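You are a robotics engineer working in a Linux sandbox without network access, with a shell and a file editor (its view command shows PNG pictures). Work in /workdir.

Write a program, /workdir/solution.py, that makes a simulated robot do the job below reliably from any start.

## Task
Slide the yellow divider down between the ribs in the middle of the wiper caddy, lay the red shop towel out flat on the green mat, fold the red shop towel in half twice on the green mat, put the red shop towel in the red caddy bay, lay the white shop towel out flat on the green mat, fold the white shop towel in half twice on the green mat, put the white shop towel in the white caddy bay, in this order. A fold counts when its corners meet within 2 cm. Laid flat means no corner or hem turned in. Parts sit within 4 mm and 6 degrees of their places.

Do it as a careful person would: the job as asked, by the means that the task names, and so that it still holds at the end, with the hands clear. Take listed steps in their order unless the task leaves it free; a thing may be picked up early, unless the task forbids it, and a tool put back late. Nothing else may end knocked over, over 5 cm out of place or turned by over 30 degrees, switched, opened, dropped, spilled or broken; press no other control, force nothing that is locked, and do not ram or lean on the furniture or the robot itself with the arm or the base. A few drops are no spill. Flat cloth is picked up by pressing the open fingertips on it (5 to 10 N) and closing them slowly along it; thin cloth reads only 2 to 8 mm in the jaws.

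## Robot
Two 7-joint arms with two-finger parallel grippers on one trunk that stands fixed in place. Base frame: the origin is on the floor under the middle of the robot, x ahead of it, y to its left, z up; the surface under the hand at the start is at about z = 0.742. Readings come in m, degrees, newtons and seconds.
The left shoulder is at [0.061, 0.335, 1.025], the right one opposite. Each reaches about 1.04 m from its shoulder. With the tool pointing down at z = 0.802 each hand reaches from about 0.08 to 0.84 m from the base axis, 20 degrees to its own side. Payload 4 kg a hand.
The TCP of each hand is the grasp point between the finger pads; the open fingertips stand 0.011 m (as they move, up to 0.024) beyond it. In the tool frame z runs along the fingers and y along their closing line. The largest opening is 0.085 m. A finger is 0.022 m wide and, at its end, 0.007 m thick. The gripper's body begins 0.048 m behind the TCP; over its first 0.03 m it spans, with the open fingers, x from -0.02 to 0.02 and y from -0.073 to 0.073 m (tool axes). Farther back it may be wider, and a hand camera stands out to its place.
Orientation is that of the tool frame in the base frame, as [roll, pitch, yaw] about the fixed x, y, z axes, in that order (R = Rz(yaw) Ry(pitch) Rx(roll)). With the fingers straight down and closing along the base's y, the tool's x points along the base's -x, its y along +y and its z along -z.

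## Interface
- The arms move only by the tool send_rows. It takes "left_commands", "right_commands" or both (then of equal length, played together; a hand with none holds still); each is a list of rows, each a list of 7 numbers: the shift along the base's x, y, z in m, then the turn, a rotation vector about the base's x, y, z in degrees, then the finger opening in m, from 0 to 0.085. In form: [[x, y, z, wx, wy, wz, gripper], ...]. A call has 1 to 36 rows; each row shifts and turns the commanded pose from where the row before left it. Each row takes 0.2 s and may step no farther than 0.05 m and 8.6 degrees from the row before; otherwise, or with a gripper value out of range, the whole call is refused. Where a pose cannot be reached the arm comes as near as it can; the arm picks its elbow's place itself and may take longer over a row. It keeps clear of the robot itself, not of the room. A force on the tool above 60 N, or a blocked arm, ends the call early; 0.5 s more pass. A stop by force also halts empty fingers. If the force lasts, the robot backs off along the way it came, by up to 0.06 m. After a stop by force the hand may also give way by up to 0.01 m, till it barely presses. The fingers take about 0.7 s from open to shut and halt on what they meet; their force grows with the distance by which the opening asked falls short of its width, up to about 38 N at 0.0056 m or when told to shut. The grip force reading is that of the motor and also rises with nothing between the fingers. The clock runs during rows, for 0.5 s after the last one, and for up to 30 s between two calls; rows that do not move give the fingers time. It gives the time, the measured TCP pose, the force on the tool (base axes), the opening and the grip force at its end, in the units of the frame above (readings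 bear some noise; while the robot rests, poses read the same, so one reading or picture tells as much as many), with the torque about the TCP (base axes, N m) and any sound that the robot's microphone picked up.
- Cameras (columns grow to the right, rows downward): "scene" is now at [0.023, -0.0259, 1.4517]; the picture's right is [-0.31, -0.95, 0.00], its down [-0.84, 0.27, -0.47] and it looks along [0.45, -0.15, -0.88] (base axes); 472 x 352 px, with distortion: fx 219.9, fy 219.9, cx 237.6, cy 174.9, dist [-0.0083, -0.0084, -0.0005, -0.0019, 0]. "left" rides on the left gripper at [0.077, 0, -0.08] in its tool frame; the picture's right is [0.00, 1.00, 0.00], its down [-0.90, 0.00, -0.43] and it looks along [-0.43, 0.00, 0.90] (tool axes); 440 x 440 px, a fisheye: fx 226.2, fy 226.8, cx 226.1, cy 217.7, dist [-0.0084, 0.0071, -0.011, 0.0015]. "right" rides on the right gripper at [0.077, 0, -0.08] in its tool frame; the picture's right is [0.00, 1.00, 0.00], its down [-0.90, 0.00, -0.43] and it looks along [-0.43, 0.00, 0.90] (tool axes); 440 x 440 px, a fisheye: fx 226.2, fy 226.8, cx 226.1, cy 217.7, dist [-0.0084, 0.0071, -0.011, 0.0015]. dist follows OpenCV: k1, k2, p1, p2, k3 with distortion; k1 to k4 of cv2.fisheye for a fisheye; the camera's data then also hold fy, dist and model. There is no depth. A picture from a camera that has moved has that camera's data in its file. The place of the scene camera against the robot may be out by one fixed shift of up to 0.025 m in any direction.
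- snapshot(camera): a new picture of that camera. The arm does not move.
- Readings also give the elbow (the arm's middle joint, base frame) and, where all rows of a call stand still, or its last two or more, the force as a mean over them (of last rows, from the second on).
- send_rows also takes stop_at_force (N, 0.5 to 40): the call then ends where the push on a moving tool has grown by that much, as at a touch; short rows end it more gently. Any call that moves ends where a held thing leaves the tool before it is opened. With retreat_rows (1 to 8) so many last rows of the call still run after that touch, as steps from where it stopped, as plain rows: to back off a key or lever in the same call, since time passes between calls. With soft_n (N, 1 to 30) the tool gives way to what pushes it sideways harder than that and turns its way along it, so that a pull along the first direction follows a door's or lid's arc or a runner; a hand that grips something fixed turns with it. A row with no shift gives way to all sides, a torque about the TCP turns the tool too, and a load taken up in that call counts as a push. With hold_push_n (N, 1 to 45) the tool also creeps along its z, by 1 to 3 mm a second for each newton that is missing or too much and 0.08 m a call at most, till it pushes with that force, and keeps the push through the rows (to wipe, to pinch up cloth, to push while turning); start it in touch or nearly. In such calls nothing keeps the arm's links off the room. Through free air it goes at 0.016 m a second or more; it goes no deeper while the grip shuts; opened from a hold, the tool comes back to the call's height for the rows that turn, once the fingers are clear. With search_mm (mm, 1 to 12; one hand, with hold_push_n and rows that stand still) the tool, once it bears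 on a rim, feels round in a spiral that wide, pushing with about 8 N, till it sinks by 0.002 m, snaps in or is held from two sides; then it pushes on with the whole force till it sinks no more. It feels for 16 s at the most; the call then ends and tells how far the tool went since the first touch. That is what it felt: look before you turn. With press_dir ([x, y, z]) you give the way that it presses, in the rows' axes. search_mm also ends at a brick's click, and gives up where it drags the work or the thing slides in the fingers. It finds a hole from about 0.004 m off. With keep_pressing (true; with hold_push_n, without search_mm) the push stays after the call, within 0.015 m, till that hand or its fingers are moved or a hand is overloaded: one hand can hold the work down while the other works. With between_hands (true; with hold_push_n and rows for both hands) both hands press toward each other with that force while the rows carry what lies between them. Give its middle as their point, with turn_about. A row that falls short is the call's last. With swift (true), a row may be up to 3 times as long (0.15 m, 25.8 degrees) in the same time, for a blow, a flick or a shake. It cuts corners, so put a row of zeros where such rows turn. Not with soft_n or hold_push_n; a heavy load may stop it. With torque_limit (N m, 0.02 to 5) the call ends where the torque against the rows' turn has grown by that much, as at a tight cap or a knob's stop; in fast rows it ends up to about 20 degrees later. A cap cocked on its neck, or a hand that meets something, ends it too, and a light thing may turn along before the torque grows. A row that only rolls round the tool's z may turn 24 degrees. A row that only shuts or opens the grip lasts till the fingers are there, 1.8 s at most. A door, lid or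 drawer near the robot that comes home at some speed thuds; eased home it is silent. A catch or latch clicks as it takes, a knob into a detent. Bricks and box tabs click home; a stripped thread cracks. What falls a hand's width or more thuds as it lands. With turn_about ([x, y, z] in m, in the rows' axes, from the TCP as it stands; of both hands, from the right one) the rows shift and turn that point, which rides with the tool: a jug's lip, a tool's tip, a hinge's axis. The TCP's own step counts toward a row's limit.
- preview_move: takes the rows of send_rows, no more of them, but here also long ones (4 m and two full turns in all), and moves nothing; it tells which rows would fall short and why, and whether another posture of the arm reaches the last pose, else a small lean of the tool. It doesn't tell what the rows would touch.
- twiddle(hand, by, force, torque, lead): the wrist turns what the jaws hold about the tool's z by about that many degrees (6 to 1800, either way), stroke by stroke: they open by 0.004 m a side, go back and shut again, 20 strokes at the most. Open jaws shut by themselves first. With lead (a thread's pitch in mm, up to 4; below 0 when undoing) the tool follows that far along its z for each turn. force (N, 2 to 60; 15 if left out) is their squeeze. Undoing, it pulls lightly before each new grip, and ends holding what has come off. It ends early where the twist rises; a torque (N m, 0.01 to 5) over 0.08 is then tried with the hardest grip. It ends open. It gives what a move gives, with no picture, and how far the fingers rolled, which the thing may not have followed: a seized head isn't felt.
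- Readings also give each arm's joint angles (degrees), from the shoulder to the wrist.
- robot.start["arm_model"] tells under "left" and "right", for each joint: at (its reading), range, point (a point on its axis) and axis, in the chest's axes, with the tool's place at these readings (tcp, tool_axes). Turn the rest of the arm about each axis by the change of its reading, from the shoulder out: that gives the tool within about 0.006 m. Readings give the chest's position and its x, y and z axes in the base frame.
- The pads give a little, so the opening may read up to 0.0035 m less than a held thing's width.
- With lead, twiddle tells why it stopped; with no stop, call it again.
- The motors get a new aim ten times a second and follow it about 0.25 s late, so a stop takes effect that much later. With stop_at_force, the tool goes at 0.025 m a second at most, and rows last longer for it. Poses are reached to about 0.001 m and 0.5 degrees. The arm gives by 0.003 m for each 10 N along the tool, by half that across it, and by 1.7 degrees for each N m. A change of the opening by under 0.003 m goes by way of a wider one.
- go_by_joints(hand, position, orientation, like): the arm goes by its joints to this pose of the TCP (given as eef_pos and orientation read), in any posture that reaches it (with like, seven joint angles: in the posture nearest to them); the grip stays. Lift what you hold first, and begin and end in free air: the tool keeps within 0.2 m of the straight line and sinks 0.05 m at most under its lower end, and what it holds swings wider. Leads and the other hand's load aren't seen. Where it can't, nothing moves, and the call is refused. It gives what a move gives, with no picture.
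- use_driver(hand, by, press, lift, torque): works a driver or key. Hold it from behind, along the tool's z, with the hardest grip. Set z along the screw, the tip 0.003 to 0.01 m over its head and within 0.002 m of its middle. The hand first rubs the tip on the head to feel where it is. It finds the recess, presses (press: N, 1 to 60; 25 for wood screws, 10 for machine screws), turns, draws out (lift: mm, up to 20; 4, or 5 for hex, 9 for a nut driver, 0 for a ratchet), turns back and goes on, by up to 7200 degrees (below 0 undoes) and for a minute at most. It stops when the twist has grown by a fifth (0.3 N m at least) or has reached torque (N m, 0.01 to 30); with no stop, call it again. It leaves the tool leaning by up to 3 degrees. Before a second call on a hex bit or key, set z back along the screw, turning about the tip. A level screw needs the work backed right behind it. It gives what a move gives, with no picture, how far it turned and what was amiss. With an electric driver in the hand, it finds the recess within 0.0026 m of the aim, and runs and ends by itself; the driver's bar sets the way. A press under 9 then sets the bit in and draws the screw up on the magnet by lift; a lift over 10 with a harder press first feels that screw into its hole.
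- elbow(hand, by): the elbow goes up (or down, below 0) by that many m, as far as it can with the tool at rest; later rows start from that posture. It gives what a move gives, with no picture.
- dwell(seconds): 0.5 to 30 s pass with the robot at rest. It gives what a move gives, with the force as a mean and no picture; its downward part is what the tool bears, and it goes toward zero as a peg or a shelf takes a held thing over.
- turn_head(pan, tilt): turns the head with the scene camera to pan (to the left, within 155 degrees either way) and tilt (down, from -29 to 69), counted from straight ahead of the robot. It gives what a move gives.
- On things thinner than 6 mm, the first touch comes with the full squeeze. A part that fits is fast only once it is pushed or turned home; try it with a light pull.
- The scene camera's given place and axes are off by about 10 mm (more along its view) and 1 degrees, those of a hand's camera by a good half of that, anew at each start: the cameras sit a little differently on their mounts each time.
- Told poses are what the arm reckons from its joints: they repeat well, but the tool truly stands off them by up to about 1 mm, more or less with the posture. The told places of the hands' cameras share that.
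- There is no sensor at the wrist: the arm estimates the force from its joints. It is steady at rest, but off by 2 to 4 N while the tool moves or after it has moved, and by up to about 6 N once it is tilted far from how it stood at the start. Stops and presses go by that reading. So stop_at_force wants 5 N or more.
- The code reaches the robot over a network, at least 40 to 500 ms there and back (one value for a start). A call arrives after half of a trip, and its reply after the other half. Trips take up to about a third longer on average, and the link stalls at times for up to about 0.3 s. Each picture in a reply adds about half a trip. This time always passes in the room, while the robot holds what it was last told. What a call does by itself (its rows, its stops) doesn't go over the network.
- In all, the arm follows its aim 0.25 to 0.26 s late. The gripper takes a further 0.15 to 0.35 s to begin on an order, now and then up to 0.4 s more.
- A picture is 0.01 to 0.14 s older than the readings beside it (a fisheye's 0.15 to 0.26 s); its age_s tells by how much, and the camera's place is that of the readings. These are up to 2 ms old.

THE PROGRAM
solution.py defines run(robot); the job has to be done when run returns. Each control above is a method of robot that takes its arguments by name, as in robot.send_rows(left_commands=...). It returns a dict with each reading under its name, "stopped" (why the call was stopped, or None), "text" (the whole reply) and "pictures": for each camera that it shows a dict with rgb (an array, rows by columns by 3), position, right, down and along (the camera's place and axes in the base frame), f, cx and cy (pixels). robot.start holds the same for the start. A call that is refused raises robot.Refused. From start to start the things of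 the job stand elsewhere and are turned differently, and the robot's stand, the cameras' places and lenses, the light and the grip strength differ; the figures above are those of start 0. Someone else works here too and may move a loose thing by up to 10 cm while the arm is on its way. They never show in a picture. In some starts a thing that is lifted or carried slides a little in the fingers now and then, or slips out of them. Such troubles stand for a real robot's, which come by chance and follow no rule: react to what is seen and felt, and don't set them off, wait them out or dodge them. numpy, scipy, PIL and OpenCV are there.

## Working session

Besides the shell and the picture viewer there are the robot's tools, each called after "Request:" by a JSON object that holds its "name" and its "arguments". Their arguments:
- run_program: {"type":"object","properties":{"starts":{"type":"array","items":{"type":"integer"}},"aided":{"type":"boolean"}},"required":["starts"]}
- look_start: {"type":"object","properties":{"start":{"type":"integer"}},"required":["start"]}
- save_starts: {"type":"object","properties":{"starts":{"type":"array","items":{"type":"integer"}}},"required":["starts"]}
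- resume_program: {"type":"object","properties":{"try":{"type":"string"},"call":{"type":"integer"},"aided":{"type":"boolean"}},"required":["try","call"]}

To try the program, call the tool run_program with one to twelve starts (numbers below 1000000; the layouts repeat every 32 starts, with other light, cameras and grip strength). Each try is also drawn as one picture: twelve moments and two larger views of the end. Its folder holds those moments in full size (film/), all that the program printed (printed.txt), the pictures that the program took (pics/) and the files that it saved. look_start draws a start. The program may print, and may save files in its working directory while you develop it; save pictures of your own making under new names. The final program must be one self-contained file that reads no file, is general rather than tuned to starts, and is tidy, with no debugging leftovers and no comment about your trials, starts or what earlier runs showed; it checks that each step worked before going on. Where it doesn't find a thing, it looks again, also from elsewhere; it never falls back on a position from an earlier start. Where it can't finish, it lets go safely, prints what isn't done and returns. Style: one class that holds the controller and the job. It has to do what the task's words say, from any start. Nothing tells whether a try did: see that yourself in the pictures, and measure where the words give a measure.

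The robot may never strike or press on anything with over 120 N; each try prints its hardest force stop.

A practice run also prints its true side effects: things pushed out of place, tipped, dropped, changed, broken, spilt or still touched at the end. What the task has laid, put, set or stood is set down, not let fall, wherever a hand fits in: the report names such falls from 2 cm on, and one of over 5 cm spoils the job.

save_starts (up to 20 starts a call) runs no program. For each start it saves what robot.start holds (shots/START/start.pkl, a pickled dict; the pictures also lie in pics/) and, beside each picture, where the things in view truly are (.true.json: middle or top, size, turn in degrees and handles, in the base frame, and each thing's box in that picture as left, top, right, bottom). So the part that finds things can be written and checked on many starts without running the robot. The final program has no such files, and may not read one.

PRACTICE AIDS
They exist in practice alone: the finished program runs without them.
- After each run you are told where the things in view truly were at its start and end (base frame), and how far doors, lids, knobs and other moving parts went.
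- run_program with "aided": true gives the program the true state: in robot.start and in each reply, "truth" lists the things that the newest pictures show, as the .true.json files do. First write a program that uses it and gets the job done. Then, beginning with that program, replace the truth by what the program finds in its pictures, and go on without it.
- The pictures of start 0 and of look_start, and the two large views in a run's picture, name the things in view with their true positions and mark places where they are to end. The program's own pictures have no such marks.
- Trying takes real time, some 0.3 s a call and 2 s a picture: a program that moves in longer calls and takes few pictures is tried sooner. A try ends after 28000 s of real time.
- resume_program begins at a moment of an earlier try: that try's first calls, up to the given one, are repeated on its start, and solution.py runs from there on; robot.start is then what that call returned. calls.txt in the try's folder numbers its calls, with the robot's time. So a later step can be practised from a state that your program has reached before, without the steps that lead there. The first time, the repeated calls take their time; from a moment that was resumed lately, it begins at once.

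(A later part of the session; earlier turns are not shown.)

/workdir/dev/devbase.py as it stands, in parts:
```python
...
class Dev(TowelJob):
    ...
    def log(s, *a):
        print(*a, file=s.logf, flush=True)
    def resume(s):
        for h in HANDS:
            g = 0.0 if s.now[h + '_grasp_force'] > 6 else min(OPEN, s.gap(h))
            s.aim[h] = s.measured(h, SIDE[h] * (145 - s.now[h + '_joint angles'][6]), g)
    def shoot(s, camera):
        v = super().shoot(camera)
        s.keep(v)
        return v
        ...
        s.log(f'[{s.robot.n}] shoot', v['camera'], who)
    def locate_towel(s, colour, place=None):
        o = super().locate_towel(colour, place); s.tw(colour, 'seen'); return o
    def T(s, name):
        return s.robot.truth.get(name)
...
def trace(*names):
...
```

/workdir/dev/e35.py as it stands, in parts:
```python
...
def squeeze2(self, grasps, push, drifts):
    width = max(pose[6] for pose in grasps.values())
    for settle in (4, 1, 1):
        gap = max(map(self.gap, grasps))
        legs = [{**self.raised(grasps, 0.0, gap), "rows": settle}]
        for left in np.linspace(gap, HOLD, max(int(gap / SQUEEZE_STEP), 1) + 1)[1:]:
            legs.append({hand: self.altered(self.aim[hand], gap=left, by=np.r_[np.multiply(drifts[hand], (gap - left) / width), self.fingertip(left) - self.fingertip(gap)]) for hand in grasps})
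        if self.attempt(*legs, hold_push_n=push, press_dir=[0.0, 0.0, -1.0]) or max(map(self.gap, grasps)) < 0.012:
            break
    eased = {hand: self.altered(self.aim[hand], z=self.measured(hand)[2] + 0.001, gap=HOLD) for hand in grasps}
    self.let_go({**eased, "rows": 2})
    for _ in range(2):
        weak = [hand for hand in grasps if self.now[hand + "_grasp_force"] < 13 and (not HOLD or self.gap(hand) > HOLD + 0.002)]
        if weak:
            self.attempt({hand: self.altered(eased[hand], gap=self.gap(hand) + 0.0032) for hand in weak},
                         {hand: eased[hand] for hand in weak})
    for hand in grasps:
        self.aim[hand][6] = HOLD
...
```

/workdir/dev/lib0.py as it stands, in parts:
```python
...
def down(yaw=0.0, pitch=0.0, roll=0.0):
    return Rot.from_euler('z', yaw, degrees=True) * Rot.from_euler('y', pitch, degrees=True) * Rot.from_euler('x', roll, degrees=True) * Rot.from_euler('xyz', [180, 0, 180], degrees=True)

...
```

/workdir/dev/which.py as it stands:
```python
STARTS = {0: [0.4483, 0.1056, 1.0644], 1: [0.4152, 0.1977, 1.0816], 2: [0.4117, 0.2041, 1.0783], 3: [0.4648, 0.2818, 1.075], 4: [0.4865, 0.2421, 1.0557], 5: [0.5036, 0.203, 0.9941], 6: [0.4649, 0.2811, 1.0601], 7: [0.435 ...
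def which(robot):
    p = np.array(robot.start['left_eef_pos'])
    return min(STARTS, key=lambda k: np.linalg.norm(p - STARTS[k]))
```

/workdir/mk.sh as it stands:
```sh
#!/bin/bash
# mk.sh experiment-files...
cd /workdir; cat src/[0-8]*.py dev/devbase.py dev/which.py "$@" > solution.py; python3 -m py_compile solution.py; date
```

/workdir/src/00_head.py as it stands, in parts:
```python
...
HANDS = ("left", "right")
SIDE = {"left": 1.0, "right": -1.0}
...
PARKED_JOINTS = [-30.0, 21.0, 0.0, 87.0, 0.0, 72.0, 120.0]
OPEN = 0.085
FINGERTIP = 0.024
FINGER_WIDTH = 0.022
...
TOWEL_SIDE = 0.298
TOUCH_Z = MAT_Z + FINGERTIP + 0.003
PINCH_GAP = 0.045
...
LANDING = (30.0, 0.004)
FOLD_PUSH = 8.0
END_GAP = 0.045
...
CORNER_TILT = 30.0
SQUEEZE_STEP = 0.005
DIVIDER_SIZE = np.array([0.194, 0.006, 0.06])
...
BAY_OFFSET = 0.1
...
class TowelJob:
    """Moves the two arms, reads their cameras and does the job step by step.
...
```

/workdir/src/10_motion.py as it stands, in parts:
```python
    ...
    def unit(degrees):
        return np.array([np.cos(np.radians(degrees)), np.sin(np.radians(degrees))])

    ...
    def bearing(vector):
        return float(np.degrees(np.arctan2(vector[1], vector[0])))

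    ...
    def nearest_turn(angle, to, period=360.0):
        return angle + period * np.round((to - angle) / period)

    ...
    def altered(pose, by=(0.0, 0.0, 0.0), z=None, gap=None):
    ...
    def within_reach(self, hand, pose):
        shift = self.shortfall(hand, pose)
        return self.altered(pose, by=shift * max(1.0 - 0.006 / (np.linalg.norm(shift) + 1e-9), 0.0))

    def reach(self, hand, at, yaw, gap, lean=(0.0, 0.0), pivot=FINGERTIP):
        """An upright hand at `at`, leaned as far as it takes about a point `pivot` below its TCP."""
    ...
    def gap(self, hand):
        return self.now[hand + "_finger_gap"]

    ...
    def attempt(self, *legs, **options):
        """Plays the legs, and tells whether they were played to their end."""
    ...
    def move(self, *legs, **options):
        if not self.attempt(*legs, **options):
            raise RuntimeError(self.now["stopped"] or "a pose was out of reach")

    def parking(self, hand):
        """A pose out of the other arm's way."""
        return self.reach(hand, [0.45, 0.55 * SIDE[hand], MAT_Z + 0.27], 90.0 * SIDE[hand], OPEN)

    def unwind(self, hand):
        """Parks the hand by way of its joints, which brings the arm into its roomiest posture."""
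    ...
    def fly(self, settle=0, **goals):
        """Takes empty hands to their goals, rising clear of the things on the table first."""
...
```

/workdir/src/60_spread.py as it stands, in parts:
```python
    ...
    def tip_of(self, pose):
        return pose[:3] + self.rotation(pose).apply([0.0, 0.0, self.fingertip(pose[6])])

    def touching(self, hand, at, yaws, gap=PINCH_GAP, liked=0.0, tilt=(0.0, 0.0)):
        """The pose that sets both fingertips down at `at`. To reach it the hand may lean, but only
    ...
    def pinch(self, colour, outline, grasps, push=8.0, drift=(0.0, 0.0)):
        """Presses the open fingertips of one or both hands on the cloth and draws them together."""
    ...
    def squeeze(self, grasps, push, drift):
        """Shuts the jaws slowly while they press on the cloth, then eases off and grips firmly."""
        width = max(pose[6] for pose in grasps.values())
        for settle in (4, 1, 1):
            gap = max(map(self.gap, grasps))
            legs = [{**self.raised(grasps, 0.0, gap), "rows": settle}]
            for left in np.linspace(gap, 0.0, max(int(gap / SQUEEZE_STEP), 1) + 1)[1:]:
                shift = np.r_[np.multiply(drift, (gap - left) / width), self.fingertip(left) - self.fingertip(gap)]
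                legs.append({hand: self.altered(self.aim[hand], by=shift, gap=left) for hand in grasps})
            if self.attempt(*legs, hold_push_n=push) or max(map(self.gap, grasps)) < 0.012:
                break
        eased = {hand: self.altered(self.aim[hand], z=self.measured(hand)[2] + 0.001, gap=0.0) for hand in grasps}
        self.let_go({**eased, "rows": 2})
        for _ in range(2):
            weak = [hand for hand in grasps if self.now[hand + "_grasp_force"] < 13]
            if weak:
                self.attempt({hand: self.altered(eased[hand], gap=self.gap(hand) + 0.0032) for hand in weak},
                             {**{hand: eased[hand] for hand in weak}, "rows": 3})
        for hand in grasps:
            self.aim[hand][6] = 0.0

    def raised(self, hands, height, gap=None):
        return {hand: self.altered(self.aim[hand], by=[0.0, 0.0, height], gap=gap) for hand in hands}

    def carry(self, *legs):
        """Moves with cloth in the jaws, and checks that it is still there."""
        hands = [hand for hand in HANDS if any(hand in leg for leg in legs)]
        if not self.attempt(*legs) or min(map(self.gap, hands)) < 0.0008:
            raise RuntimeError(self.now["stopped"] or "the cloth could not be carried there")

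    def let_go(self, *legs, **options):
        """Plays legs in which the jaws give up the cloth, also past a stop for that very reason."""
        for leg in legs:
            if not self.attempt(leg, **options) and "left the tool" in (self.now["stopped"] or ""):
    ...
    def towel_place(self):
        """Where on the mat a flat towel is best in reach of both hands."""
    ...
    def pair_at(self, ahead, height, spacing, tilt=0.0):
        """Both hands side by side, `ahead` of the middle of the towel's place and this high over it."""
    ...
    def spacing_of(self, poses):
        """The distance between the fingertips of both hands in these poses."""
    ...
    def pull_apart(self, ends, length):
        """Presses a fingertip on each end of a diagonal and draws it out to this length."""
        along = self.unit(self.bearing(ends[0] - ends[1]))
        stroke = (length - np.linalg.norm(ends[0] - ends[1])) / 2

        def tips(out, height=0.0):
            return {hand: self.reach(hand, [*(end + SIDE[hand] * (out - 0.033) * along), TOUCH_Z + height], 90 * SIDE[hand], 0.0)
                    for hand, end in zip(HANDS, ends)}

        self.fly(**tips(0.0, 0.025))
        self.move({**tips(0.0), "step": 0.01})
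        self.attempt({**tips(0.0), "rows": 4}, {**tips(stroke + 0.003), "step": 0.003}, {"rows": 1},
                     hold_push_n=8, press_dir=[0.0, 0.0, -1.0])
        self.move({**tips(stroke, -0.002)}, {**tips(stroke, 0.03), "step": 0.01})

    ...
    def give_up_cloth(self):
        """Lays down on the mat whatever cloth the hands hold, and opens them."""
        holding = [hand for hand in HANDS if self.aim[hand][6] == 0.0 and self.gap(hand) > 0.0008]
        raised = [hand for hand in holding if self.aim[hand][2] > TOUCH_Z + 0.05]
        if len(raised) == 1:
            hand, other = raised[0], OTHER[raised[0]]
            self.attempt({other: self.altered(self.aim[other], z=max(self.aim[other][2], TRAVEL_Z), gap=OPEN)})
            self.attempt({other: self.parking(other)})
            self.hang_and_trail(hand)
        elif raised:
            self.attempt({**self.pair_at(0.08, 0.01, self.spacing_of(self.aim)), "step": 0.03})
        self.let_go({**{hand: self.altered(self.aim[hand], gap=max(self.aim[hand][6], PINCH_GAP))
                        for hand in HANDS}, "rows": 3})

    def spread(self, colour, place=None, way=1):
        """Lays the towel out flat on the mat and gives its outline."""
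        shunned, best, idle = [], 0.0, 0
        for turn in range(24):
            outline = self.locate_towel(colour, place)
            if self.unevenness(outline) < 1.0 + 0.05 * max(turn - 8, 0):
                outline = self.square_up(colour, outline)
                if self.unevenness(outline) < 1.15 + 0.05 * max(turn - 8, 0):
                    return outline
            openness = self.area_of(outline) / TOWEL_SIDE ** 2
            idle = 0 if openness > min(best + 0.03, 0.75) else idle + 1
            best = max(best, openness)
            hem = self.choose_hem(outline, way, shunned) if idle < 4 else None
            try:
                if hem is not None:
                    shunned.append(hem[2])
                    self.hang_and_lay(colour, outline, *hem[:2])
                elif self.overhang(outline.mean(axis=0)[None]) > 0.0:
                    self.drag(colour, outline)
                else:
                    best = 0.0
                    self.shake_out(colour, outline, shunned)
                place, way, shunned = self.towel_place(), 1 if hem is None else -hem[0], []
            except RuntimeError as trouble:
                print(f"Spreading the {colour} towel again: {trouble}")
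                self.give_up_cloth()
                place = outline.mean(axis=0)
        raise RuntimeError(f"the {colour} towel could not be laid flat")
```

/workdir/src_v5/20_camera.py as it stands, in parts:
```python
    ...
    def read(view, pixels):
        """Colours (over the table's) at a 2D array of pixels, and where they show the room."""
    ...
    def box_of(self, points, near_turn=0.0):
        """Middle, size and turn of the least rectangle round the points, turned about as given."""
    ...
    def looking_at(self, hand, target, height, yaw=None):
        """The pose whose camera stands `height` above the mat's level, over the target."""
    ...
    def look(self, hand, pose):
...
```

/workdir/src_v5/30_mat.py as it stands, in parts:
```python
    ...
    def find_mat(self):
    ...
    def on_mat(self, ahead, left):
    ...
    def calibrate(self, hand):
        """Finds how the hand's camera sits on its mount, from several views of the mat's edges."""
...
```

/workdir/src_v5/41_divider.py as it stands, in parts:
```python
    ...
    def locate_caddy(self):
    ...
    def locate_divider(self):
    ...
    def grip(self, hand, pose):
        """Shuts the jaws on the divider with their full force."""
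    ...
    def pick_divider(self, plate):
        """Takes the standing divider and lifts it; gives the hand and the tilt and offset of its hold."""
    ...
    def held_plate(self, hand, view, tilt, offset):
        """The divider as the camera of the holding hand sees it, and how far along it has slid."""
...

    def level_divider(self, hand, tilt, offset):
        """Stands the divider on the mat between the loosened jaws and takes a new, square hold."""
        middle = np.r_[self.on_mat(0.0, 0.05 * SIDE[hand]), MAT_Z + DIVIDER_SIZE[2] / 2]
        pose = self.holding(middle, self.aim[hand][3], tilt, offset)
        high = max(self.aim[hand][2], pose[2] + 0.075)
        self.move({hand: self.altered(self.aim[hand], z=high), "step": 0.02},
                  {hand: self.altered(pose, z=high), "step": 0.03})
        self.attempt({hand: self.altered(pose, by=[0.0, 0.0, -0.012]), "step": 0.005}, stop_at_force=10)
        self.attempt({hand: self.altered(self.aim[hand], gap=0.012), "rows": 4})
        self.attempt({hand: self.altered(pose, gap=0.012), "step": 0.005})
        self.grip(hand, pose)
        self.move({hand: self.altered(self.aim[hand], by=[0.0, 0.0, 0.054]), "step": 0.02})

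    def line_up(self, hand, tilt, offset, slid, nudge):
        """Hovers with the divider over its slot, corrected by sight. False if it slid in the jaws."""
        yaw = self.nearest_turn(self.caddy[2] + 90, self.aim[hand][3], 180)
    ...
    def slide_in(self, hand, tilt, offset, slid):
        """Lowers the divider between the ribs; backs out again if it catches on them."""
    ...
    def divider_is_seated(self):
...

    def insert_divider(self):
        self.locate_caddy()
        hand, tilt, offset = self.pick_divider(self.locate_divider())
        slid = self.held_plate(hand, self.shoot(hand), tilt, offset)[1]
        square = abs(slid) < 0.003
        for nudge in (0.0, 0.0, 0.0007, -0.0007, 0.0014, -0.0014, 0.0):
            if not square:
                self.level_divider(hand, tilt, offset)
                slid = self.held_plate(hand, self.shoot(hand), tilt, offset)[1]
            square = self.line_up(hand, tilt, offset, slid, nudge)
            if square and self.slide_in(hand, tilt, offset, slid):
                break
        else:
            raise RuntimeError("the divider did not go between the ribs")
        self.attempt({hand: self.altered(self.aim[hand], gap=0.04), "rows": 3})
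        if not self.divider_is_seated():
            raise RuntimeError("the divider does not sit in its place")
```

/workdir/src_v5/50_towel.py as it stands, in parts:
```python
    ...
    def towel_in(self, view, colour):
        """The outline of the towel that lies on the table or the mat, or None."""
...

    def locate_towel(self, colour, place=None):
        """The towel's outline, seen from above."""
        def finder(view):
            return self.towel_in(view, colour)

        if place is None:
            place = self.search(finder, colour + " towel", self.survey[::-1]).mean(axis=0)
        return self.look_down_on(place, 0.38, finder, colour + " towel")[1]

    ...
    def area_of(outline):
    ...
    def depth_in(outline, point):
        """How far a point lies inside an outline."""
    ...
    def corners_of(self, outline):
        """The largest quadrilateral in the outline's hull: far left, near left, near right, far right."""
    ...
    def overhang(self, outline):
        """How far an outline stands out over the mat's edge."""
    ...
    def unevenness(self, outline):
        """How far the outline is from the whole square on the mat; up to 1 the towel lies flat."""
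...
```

View /workdir/pics/m.png

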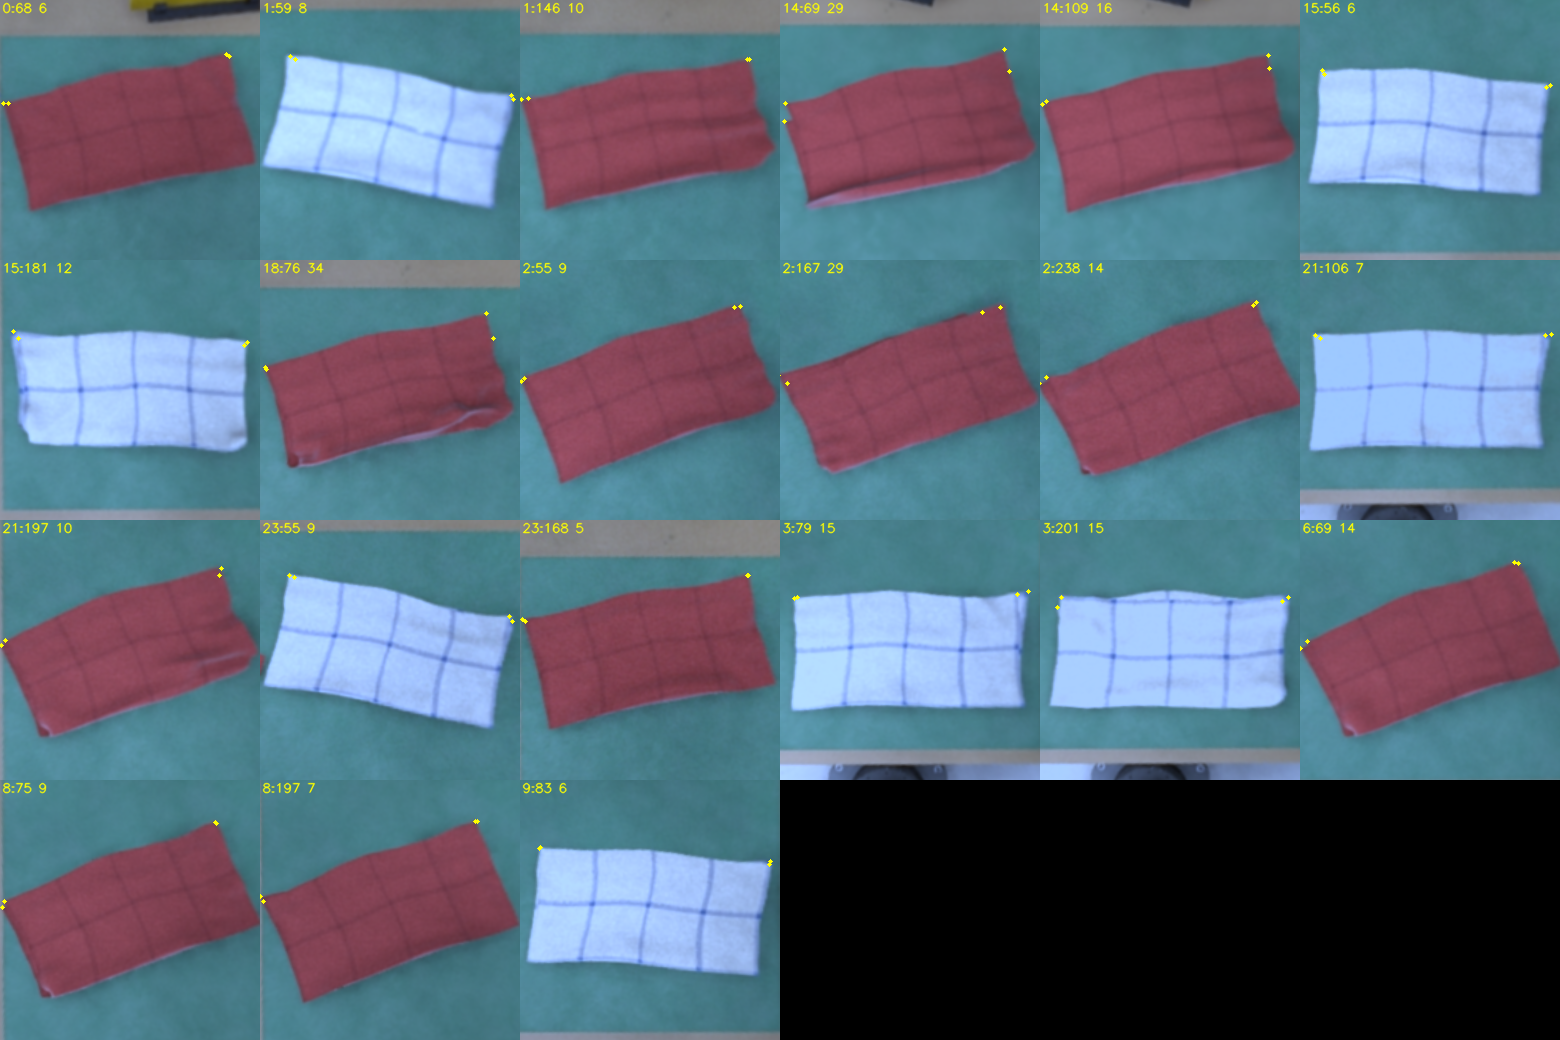

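```bash
cd /workdir && cp -r src src_v6 && python3 - <<'E'
import re
p='src/00_head.py'; s=open(p).read()
a=s.index('FOLD_PUSH = 8.0'); b=s.index('SQUEEZE_STEP')
s=s[:a]+'''# For each fold: the push of the fingers (N), how far in from the edge the left and right hands
# pinch (m), their turn against the crease, and how far the left one leans away (degrees).
FIRST_FOLD = {"push": 8.0, "insets": (0.014, 0.014), "flip": 0.0, "lean": 0.0}
SECOND_FOLD = {"push": 26.0, "insets": (0.02, 0.017), "flip": 180.0, "lean": 21.0}
FOLD_DRAG = 0.03
FOLD_TILT = 30.0
STOW_GAP = 0.04
STOW_BEYOND = 0.007
STOW_ASIDE = 0.012
STOW_DRIFT = 1.1
'''+s[b:]
open(p,'w').write(s)
p='src/60_spread.py'; s=open(p).read()
s=s.replace('''if self.attempt(*legs, hold_push_n=push) or max(map(self.gap, grasps)) < 0.012:
                break''','''if self.attempt(*legs, hold_push_n=push, press_dir=DOWN) or max(map(self.gap, grasps)) < 0.012:
                break''')
s=s.replace('''                             {**{hand: eased[hand] for hand in weak}, "rows": 3})''','''                             {hand: eased[hand] for hand in weak})''')
s=s.replace('press_dir=[0.0, 0.0, -1.0]','press_dir=DOWN')
s=s.replace('''            self.attempt({**self.pair_at(0.08, 0.01, self.spacing_of(self.aim)), "step": 0.03})
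''','''            shift = self.towel_place() - (self.aim["left"][:2] + self.aim["right"][:2]) / 2
            self.attempt({**{hand: self.altered(self.aim[hand], by=shift, z=TOUCH_Z + 0.02) for hand in HANDS}, "step": 0.03})
''')
s=s.replace('def spread(self, colour, place=None, way=1):','def spread(self, colour, outline):')
s=s.replace('''        shunned, best, idle = [], 0.0, 0
        for turn in range(24):
            outline = self.locate_towel(colour, place)
''','''        shunned, best, idle, way = [], 0.0, 0, 1
        for turn in range(24):
''')
s=s.replace('''                place = outline.mean(axis=0)
        raise''','''                place = outline.mean(axis=0)
            outline = self.locate_towel(colour, place)
        raise''')
open(p,'w').write(s)
p='src/00_head.py'; s=open(p).read()
s=s.replace('OPEN = 0.085\n','DOWN = [0.0, 0.0, -1.0]\nOPEN = 0.085\n')
open(p,'w').write(s)
p='src/41_divider.py'; s=open(p).read()
s=s.replace('''    def level_divider(self, hand, tilt, offset):
        """Stands the divider on the mat between the loosened jaws and takes a new, square hold."""
        middle''','''    def stand_divider(self, hand, tilt, offset):
        """Stands the divider on the mat and loosens the jaws; gives the pose of a square hold on it."""
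        middle''')
s=s.replace('''        self.attempt({hand: self.altered(pose, gap=0.012), "step": 0.005})
        self.grip(hand, pose)
''','''        self.attempt({hand: self.altered(pose, gap=0.012), "step": 0.005})
        return pose

    def level_divider(self, hand, tilt, offset):
        self.grip(hand, self.stand_divider(hand, tilt, offset))
''')
a=s.index('    def insert_divider(self):')
s=s[:a]+'''    def seat_divider(self, hand, tilt, offset):
        """Brings the held divider over its slot and slides it down."""
        slid = self.held_plate(hand, self.shoot(hand), tilt, offset)[1]
        square = abs(slid) < 0.003
        for nudge in (0.0, 0.0, 0.0007, -0.0007, 0.0014, -0.0014, 0.0):
            if not square:
                self.level_divider(hand, tilt, offset)
                slid = self.held_plate(hand, self.shoot(hand), tilt, offset)[1]
            square = self.line_up(hand, tilt, offset, slid, nudge)
            if square and self.slide_in(hand, tilt, offset, slid):
                return
        raise RuntimeError("the divider did not go between the ribs")

    def insert_divider(self):
        self.locate_caddy()
        hand, tilt, offset = self.pick_divider(self.locate_divider())
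        try:
            self.seat_divider(hand, tilt, offset)
        except RuntimeError:
            if self.gap(hand) > 0.003:
                self.stand_divider(hand, tilt, offset)
            raise
        finally:
            self.let_go({hand: self.altered(self.aim[hand], gap=0.04), "rows": 3})
        if not self.divider_is_seated():
            raise RuntimeError("the divider does not sit in its place")
'''
open(p,'w').write(s)
E
cat > src/70_fold.py <<'E'

    # ------------------------------------------------------------------ folding

    def is_folded(self, outline, times):
        """Whether the outline is that of the towel folded neatly so many times on the mat."""
        if times == 0:
            return self.unevenness(outline) < 1.3
        size = np.sort(self.box_of(outline)[1])
        share = self.area_of(outline) * 2 ** times / TOWEL_SIDE ** 2
        excess = size - TOWEL_SIDE * np.array([0.5, 1 / times])
        return excess.min() > -0.02 and excess.max() < 0.03 and 0.85 < share < 1.15 and self.overhang(outline) < 0.0

    def halve(self, colour, outline, ends, crease, along, push, insets, flip, lean):
        """Lifts the towel by the line between two ends till its halves hang together, and trails
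        them over the mat so that this line lands at `crease` with the bearing `along`."""
        lying = self.nearest_turn(self.bearing(ends[0] - ends[1]), along)
        turns = {hand: 90 * SIDE[hand] - 90 - flip for hand in HANDS}
        leans = {"left": lean, "right": 0.0}
        grasps = {}
        for hand, end, inset in zip(HANDS, ends, insets):
            at = end + SIDE[hand] * (self.depth_in(outline, end) - inset) * self.unit(lying)
            grasps[hand] = self.touching(hand, at, [lying + turns[hand]], liked=-leans[hand])
        self.pinch(colour, outline, grasps, push)
        start = np.mean([self.tip_of(self.aim[hand])[:2] for hand in HANDS], axis=0)
        half, drop = self.spacing_of(self.aim) / 2 + 0.004, (TOWEL_SIDE - PINCH_GAP) / 2

        def poses(middle, line, height, tilt=0.0, gap=0.0):
            return {hand: self.reach(hand, [*(middle + SIDE[hand] * half * self.unit(line)),
                                            TOUCH_Z + height + 0.0002 * leans[hand]], line + turns[hand], gap,
                                     tilt * self.unit(line + 90) + leans[hand] * self.unit(line)) for hand in HANDS}

        def trailing(behind, *rest):
            return poses(crease - behind * self.unit(along + 90), along, *rest)

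        self.carry({**poses(start, lying, 0.04), "step": 0.012}, {**poses(start, lying, drop + 0.015), "step": 0.02},
                   {**trailing(FOLD_DRAG + drop + 0.08, drop + 0.028), "step": 0.025}, {"rows": 3})
        self.carry({**trailing(FOLD_DRAG + drop + 0.01, drop - 0.008), "step": 0.015},
                   {**trailing(FOLD_DRAG + drop / 2, drop / 2 + 0.003, FOLD_TILT / 2), "step": 0.015},
                   {**trailing(FOLD_DRAG + 0.015, 0.025, FOLD_TILT), "step": 0.015},
                   {**trailing(0.015, 0.012, FOLD_TILT), "step": 0.012}, {**trailing(0.0, 0.006, FOLD_TILT), "step": 0.01})
        self.let_go({**trailing(0.0, 0.009, FOLD_TILT, 0.021), "rows": 3, "ramp": True},
                    {**trailing(-0.028, 0.042, FOLD_TILT, 0.021), "step": 0.01})
        self.move(self.raised(HANDS, 0.07))
        self.fly(left=self.parking("left"))
        return crease - (TOWEL_SIDE / 4 - PINCH_GAP / 2) * self.unit(along + 90)

    def fold_once(self, colour, outline):
        """Halves the flat towel into a strip that runs from left to right, hems away from the robot."""
        far_left, near_left, near_right, far_right = self.corners_of(outline)
        crease = self.on_mat(np.clip(0.485 - self.mat[0], -0.12, 0.02), np.clip(-0.04 - self.mat[1], -0.03, 0.03))
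        place = self.halve(colour, outline, ((far_left + near_left) / 2, (far_right + near_right) / 2),
                           crease, self.mat[2] + 90, **FIRST_FOLD)
        return self.locate_towel(colour, place, 0.3)

    def fold_again(self, colour, outline):
        """Halves the strip into a square whose new crease faces the caddy."""
        far_left, near_left, near_right, far_right = self.corners_of(outline)
        crease = self.on_mat(np.clip(0.537 - self.mat[0], -0.08, 0.08), np.clip(-0.11 - self.mat[1], -0.13, 0.045))
        place = self.halve(colour, outline, ((near_left + near_right) / 2, (far_left + far_right) / 2),
                           crease, self.mat[2] + 180, **SECOND_FOLD)
        return self.locate_towel(colour, place, 0.22)

    # ------------------------------------------------------------------ stowing

    def bay(self, colour):
        return self.caddy[:2] + BAY_OFFSET * (1 if colour == "red" else -1) * self.unit(self.caddy[2])

    def stow(self, colour, outline):
        """Lifts the folded towel by its last crease and trails it over the rim into its bay."""
        middle, size, way = self.box_of(outline, self.mat[2] - 90)
        out = self.unit(way)
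        edge = middle + size[0] / 2 * out + STOW_ASIDE * self.unit(way + 90)
        edge += self.depth_in(outline, edge) * out
        grasp = self.touching("right", edge - (STOW_GAP / 2 - STOW_BEYOND) * out, [way - 90], STOW_GAP, tilt=2.5 * out)
        self.pinch(colour, outline, {"right": grasp}, 10.0, -STOW_DRIFT * (STOW_GAP / 2 - 0.003) * out)
        start = self.tip_of(self.aim["right"])[:2]
        ahead, aside = (start - middle) @ out, (start - middle) @ self.unit(way + 90)

        def pose(at, heading, height, gap=0.0):
            return {"right": self.reach("right", [*at, TOUCH_Z + height], heading - 90, gap)}

        def at_bay(behind, *rest):
            heading = self.nearest_turn(self.caddy[2], -90.0, 90)
            return pose(self.bay(colour) + (ahead - behind) * self.unit(heading) + aside * self.unit(heading + 90), heading, *rest)

        self.carry({**pose(start - 0.005 * out, way, 0.04), "step": 0.012},
                   {**pose(start - 0.04 * out, way, 0.11), "step": 0.02},
                   {**pose(start - 0.06 * out, way, 0.16), "step": 0.02})
        self.carry({**at_bay(0.19, 0.16), "step": 0.02}, {"rows": 2})
        self.carry({**at_bay(0.14, 0.13), "step": 0.012}, {**at_bay(0.07, 0.08), "step": 0.012},
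                   {**at_bay(0.01, 0.04), "step": 0.012}, {**at_bay(-0.008, 0.01), "step": 0.008},
                   {**at_bay(-0.004, 0.006), "step": 0.008})
        self.let_go({**at_bay(-0.008, 0.006, 0.025), "rows": 5, "ramp": True}, {**at_bay(-0.008, 0.06, 0.025), "step": 0.01})
        self.look("right", self.looking_at("right", self.bay(colour), 0.22))
E
cat > src/80_job.py <<'E'

    # ------------------------------------------------------------------ the job

    def get_bearings(self):
        self.find_mat()
        for hand in HANDS:
            self.unwind(hand)
        for hand in HANDS:
            self.calibrate(hand)

    def put_away(self, colour):
        """Spreads, folds and stows a towel. A failed step is repeated if it left the towel as it
        was; otherwise the towel is spread again."""
        steps = (self.spread, self.fold_once, self.fold_again, self.stow)
        outline, done = self.locate_towel(colour), 0
        for _ in range(20):
            try:
                if done == 3:
                    self.locate_caddy()
                result = steps[done](colour, outline)
                if done == 3:
                    return
                outline, done = result, done + 1
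            except RuntimeError as trouble:
                print(f"Taking up the {colour} towel again: {trouble}")
                self.give_up_cloth()
                outline = self.locate_towel(colour, outline.mean(axis=0))
            if done and not self.is_folded(outline, done - 1):
                done = 0
        raise RuntimeError(f"the {colour} towel did not come out neatly folded")

    def withdraw(self):
        """Lets go of what the hands hold and takes them clear of the work."""
        if self.mat is not None:
            self.give_up_cloth()
        try:
            self.fly(**{hand: self.parking(hand) for hand in HANDS})
        except RuntimeError as trouble:
            print(f"The hands could not be parked: {trouble}")

    def work(self):
        parts = [("finding the mat", self.get_bearings), ("fitting the divider", self.insert_divider),
                 ("spreading, folding and stowing the red towel", lambda: self.put_away("red")),
                 ("spreading, folding and stowing the white towel", lambda: self.put_away("white"))]
        failures = 0
        while parts and failures < 3:
            name, part = parts[0]
            try:
                part()
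                parts, failures = parts[1:], 0
            except (RuntimeError, self.robot.Refused) as trouble:
                print(f"Trouble with {name}: {trouble}")
                failures += 1
                self.withdraw()
        self.withdraw()
        print("Not done: " + "; ".join(name for name, _ in parts) if parts else "The job is done.")
E
cat > src/90_run.py <<'E'


def run(robot):
    TowelJob(robot).work()
E
sed -i 's/def locate_towel(self, colour, place=None):/def locate_towel(self, colour, place=None, height=0.38):/; s/return self.look_down_on(place, 0.38, finder/return self.look_down_on(place, height, finder/' src/50_towel.py
sed -i 's/def locate_towel(s, colour, place=None):/def locate_towel(s, colour, *a):/; s/super().locate_towel(colour, place)/super().locate_towel(colour, *a)/' dev/devbase.py
grep -h "Spreading\|TROUBLE" runs/047_*/printed.txt runs/047_*/log.txt | cut -c1-140 | sort | uniq -c; grep -h "!!" runs/047_*/log.txt | sed 's/.*!!//' | cut -c1-90 | sed 's/[0-9.-]\+/N/g' | sort | uniq -c | sort -rn | head -20
```

```text
      1    TROUBLE the cloth could not be carried there
      2 Spreading the red towel again: a pinch on the red towel caught nothing
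      3 Spreading the white towel again: a pinch on the white towel caught nothing
      1 Spreading the white towel again: stopped in row 5 (left hand): the held thing left the tool; the commanded pose is now the measured one
     19  stopped in row N (left hand): the force on the tool changed by as much as was asked; the
     18  stopped in row N (left hand): the force on the tool changed by as much as was asked; the 
     16  stopped in row N (right hand): the force on the tool changed by as much as was asked; the
     14  stopped in row N (right hand): the force on the tool changed by as much as was asked; th
      3  stopped in row N (right hand): the held thing left the tool; the commanded pose is now th
      2  stopped in row N (left hand): the held thing left the tool; the commanded pose is now the
      1  stopped in row N (right hand): the force on the tool passed its limit at N N (the readi
      1  right hand out of reach, approached as far as the arm can: row N (row N: joint N, N at it
      1  right hand out of reach, approached as far as the arm can: row N (row N: joint N, N at 
```

```bash
cd /workdir && cat > dev/b2.py <<'E'


import random, inspect
G = globals()
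LIMIT = 760
def vary(j, **choices):
    picked = {k: random.choice(v) for k, v in choices.items()}
    G.update(picked); j.log('   VAR', picked)
def layers(j, tag):
    t = j.T(j.colour + ' shop towel'); a = 1000 * np.array(t['own_corners'])
    if tag == 'flat':
        m = a.mean(axis=0); ang = np.degrees(np.arctan2(a[:, 1] - m[1], a[:, 0] - m[0]))
        j.order = list(np.argsort(ang))
        j.log('   PHASE flat', j.colour, 't', j.robot.t, 'sides', np.linalg.norm(a - np.roll(a, -1, 0), axis=1).round(), 'diag', np.round([np.linalg.norm(a[0] - a[2]), np.linalg.norm(a[1] - a[3])]), 'z', (a[:, 2] - 742).round(), 'top', t['top_z'], 'open', t['lies_open'])
        return
    a = a[j.order]; d = sorted(np.linalg.norm(p - q) for p, q in itertools.combinations(a, 2)); m = a.mean(axis=0)
    j.log('   PHASE', tag, 'max %.0f' % (d[1] if tag == 'F1' else d[-1]), 'x', (a[:, 0] - m[0]).round(), 'y', (a[:, 1] - m[1]).round(), 'z', (a[:, 2] - 742).round(), 'at', m[:2].round(), 'top', t['top_z'], 'open', t['lies_open'], 'gap %.1f %.1f' % (1000 * j.gap('left'), 1000 * j.gap('right')))
def wrap(name, tag=None, after=None, **choices):
    base = getattr(Dev, name)
    def f(s, *a, **k):
        if choices: vary(s, **choices)
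        if a and isinstance(a[0], str) and a[0] in ('red', 'white'): s.colour = a[0]
        s.log('   DO', name, 't', s.robot.t)
        if s.robot.t > LIMIT and name in ('hang_and_lay', 'drag', 'shake_out'): raise TimeoutError
        try: r = base(s, *a, **k)
        except RuntimeError as e:
            s.log('   TROUBLE in', name, e); raise
        if tag: layers(s, tag)
        if after: after(s)
        return r
    setattr(Dev, name, f)
def carry(s, *legs):
    who = inspect.stack(0)[1].function
    if who == 'halve' and len(legs) == 4: s.log('   GAPS %.1f %.1f' % (1000 * s.gap('left'), 1000 * s.gap('right')), s.now['left_grasp_force'], s.now['right_grasp_force'])
    if who == 'stow' and len(legs) == 3: s.shoot('right'); layers(s, 'taken')
    TowelJob.carry(s, *legs)
    if who == 'stow':
        s.last_tip = s.tip_of(s.aim['right'])[:2]
        v = s.shoot('right'); layers(s, {3: 'lifted', 2: 'hung'}.get(len(legs), 'in'))
    if who == 'halve' and len(legs) == 4: s.shoot('right')
Dev.carry = carry
Dev.unevenness = lambda s, o: s.log('   unevenness =', TowelJob.unevenness(s, o)) or TowelJob.unevenness(s, o)
trace('is_folded', 'divider_is_seated', 'slide_in', 'line_up', 'choose_hold')
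def smooth(j):
    turn = random.choice([0, 25]); j.log('   VAR stroke', turn)
    way = j.nearest_turn(j.caddy[2], -90.0, 90)
    anchor = j.last_tip + 0.012 * j.unit(way); way -= turn; out = j.unit(way)
    def pose(gap): return {'right': j.touching('right', anchor - (gap / 2 + 0.003) * out, [way - 90], gap)}
    j.fly(right=j.altered(pose(0.05)['right'], by=[0, 0, 0.06]))
    j.move({'right': j.altered(pose(0.05)['right'], by=[0, 0, 0.008]), 'step': 0.012})
    up = lambda p: {'right': j.altered(p['right'], by=[0, 0, 0.008])}
    j.attempt({**up(pose(0.05)), 'rows': 5}, {**up(pose(0.074)), 'rows': 5, 'ramp': True}, {'rows': 2}, hold_push_n=7, press_dir=DOWN)
    j.let_go({**j.raised(['right'], 0.05), 'step': 0.012})
    j.look('right', j.looking_at('right', j.bay(j.colour), 0.22)); layers(j, 'smoothed')
def setup():
    for n in ('hang_and_lay', 'drag', 'shake_out', 'pull_apart', 'insert_divider', 'level_divider', 'locate_caddy', 'withdraw'): wrap(n)
    wrap('spread', 'flat'); wrap('fold_once', 'F1'); wrap('fold_again', 'F2')
    wrap('stow', 'stowed', smooth, STOW_ASIDE=[0.0, 0.025], STOW_DRIFT=[1.1, 1.5])
setup()
def run(robot):
    j = Dev(robot)
    try:
        j.work()
        j.log('DONE t', j.robot.t)
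    except Exception:
        j.log(traceback.format_exc())
        j.withdraw()
E
./mk.sh dev/b2.py; cat > dev/mock2.py <<'E'
def run(robot):
    j = Dev(robot); j.resume()
    j.mat = np.array([0.583, -0.04, 0.15]); j.caddy = np.array([0.621, -0.376, 0.18]); j.colour = 'red'; j.order = [0, 1, 2, 3]
    o = j.towel_in(j.shoot('right'), 'red')
    j.still_there = lambda *a: True
    j.look_down_on = lambda *a: (None, o)
    try:
        for mat in ([0.583, -0.04, 0.15], [0.483, -0.19, 0], [0.583, -0.19, 0], [0.583, 0.01, 0]):
            j.mat = np.array(mat); j.caddy = j.mat + [0.037, -0.335, 0]
            t = np.linspace(0, 1, 60)[:-1, None]
            def rect(c, s):
                k = np.array([[1, 1], [-1, 1], [-1, -1], [1, -1]]) * s / 2 + c
                return np.vstack([a + t * (b - a) for a, b in zip(k, np.roll(k, -1, 0))])
            w = j.within_reach
            def spy(h, p):
                q = TowelJob.within_reach(j, h, p)
                if np.linalg.norm(q - p) > 0.001: print('shifted', mat, h, p.round(3), (q - p)[:3].round(3))
                return q
            j.within_reach = spy
            j.fold_once('red', rect(j.towel_place(), np.array([0.298, 0.298])))
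            j.fold_again('red', rect(np.array([0.537, np.clip(-0.04, mat[1] - 0.03, mat[1] + 0.03)]), np.array([0.149, 0.298])))
            for c in ('red', 'white'): j.stow(c, rect(np.array([0.537, np.clip(-0.11, mat[1] - 0.13, mat[1] + 0.045) + 0.052]), np.array([0.15, 0.15])))
        j.put_away('red')
    except Exception:
        print(traceback.format_exc())
E
./mk.sh dev/b2.py dev/mock2.py; f=$(ls runs/069_start2/v*.pkl | head -1); timeout 280 python3 dev/mock.py $f 2>&1 | head -50
```

```text
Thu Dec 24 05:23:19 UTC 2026
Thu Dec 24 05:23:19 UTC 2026
56
shifted [0.583, -0.19, 0] right [   0.744   -0.569    0.872 -180.      -2.832    0.99     0.025] [-0.001  0.    -0.   ]
shifted [0.583, -0.19, 0] right [   0.745   -0.537    0.845 -180.       0.       0.       0.074] [-0.003  0.001 -0.001]
shifted [0.583, -0.19, 0] right [   0.745   -0.537    0.872 -180.       0.       0.       0.074] [-0.008  0.002 -0.002]
Traceback (most recent call last):
  File "solution.py", line 1473, in run
    j.put_away('red')
    ~~~~~~~~~~^^^^^^^
  File "solution.py", line 1256, in put_away
    result = steps[done](colour, outline)
  File "solution.py", line 1408, in f
    try: r = base(s, *a, **k)
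             ~~~~^^^^^^^^^^^^
  File "solution.py", line 1130, in spread
    self.hang_and_lay(colour, outline, *hem[:2])
    ~~~~~~~~~~~~~~~~~^^^^^^^^^^^^^^^^^^^^^^^^^^^
  File "solution.py", line 1407, in f
    if s.robot.t > LIMIT and name in ('hang_and_lay', 'drag', 'shake_out'): raise TimeoutError
                                                                            ^^^^^^^^^^^^^^^^^^
TimeoutError

mock time 537
```

```bash
cd /workdir && ./mk.sh dev/b2.py
```

```text
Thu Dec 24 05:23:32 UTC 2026
```

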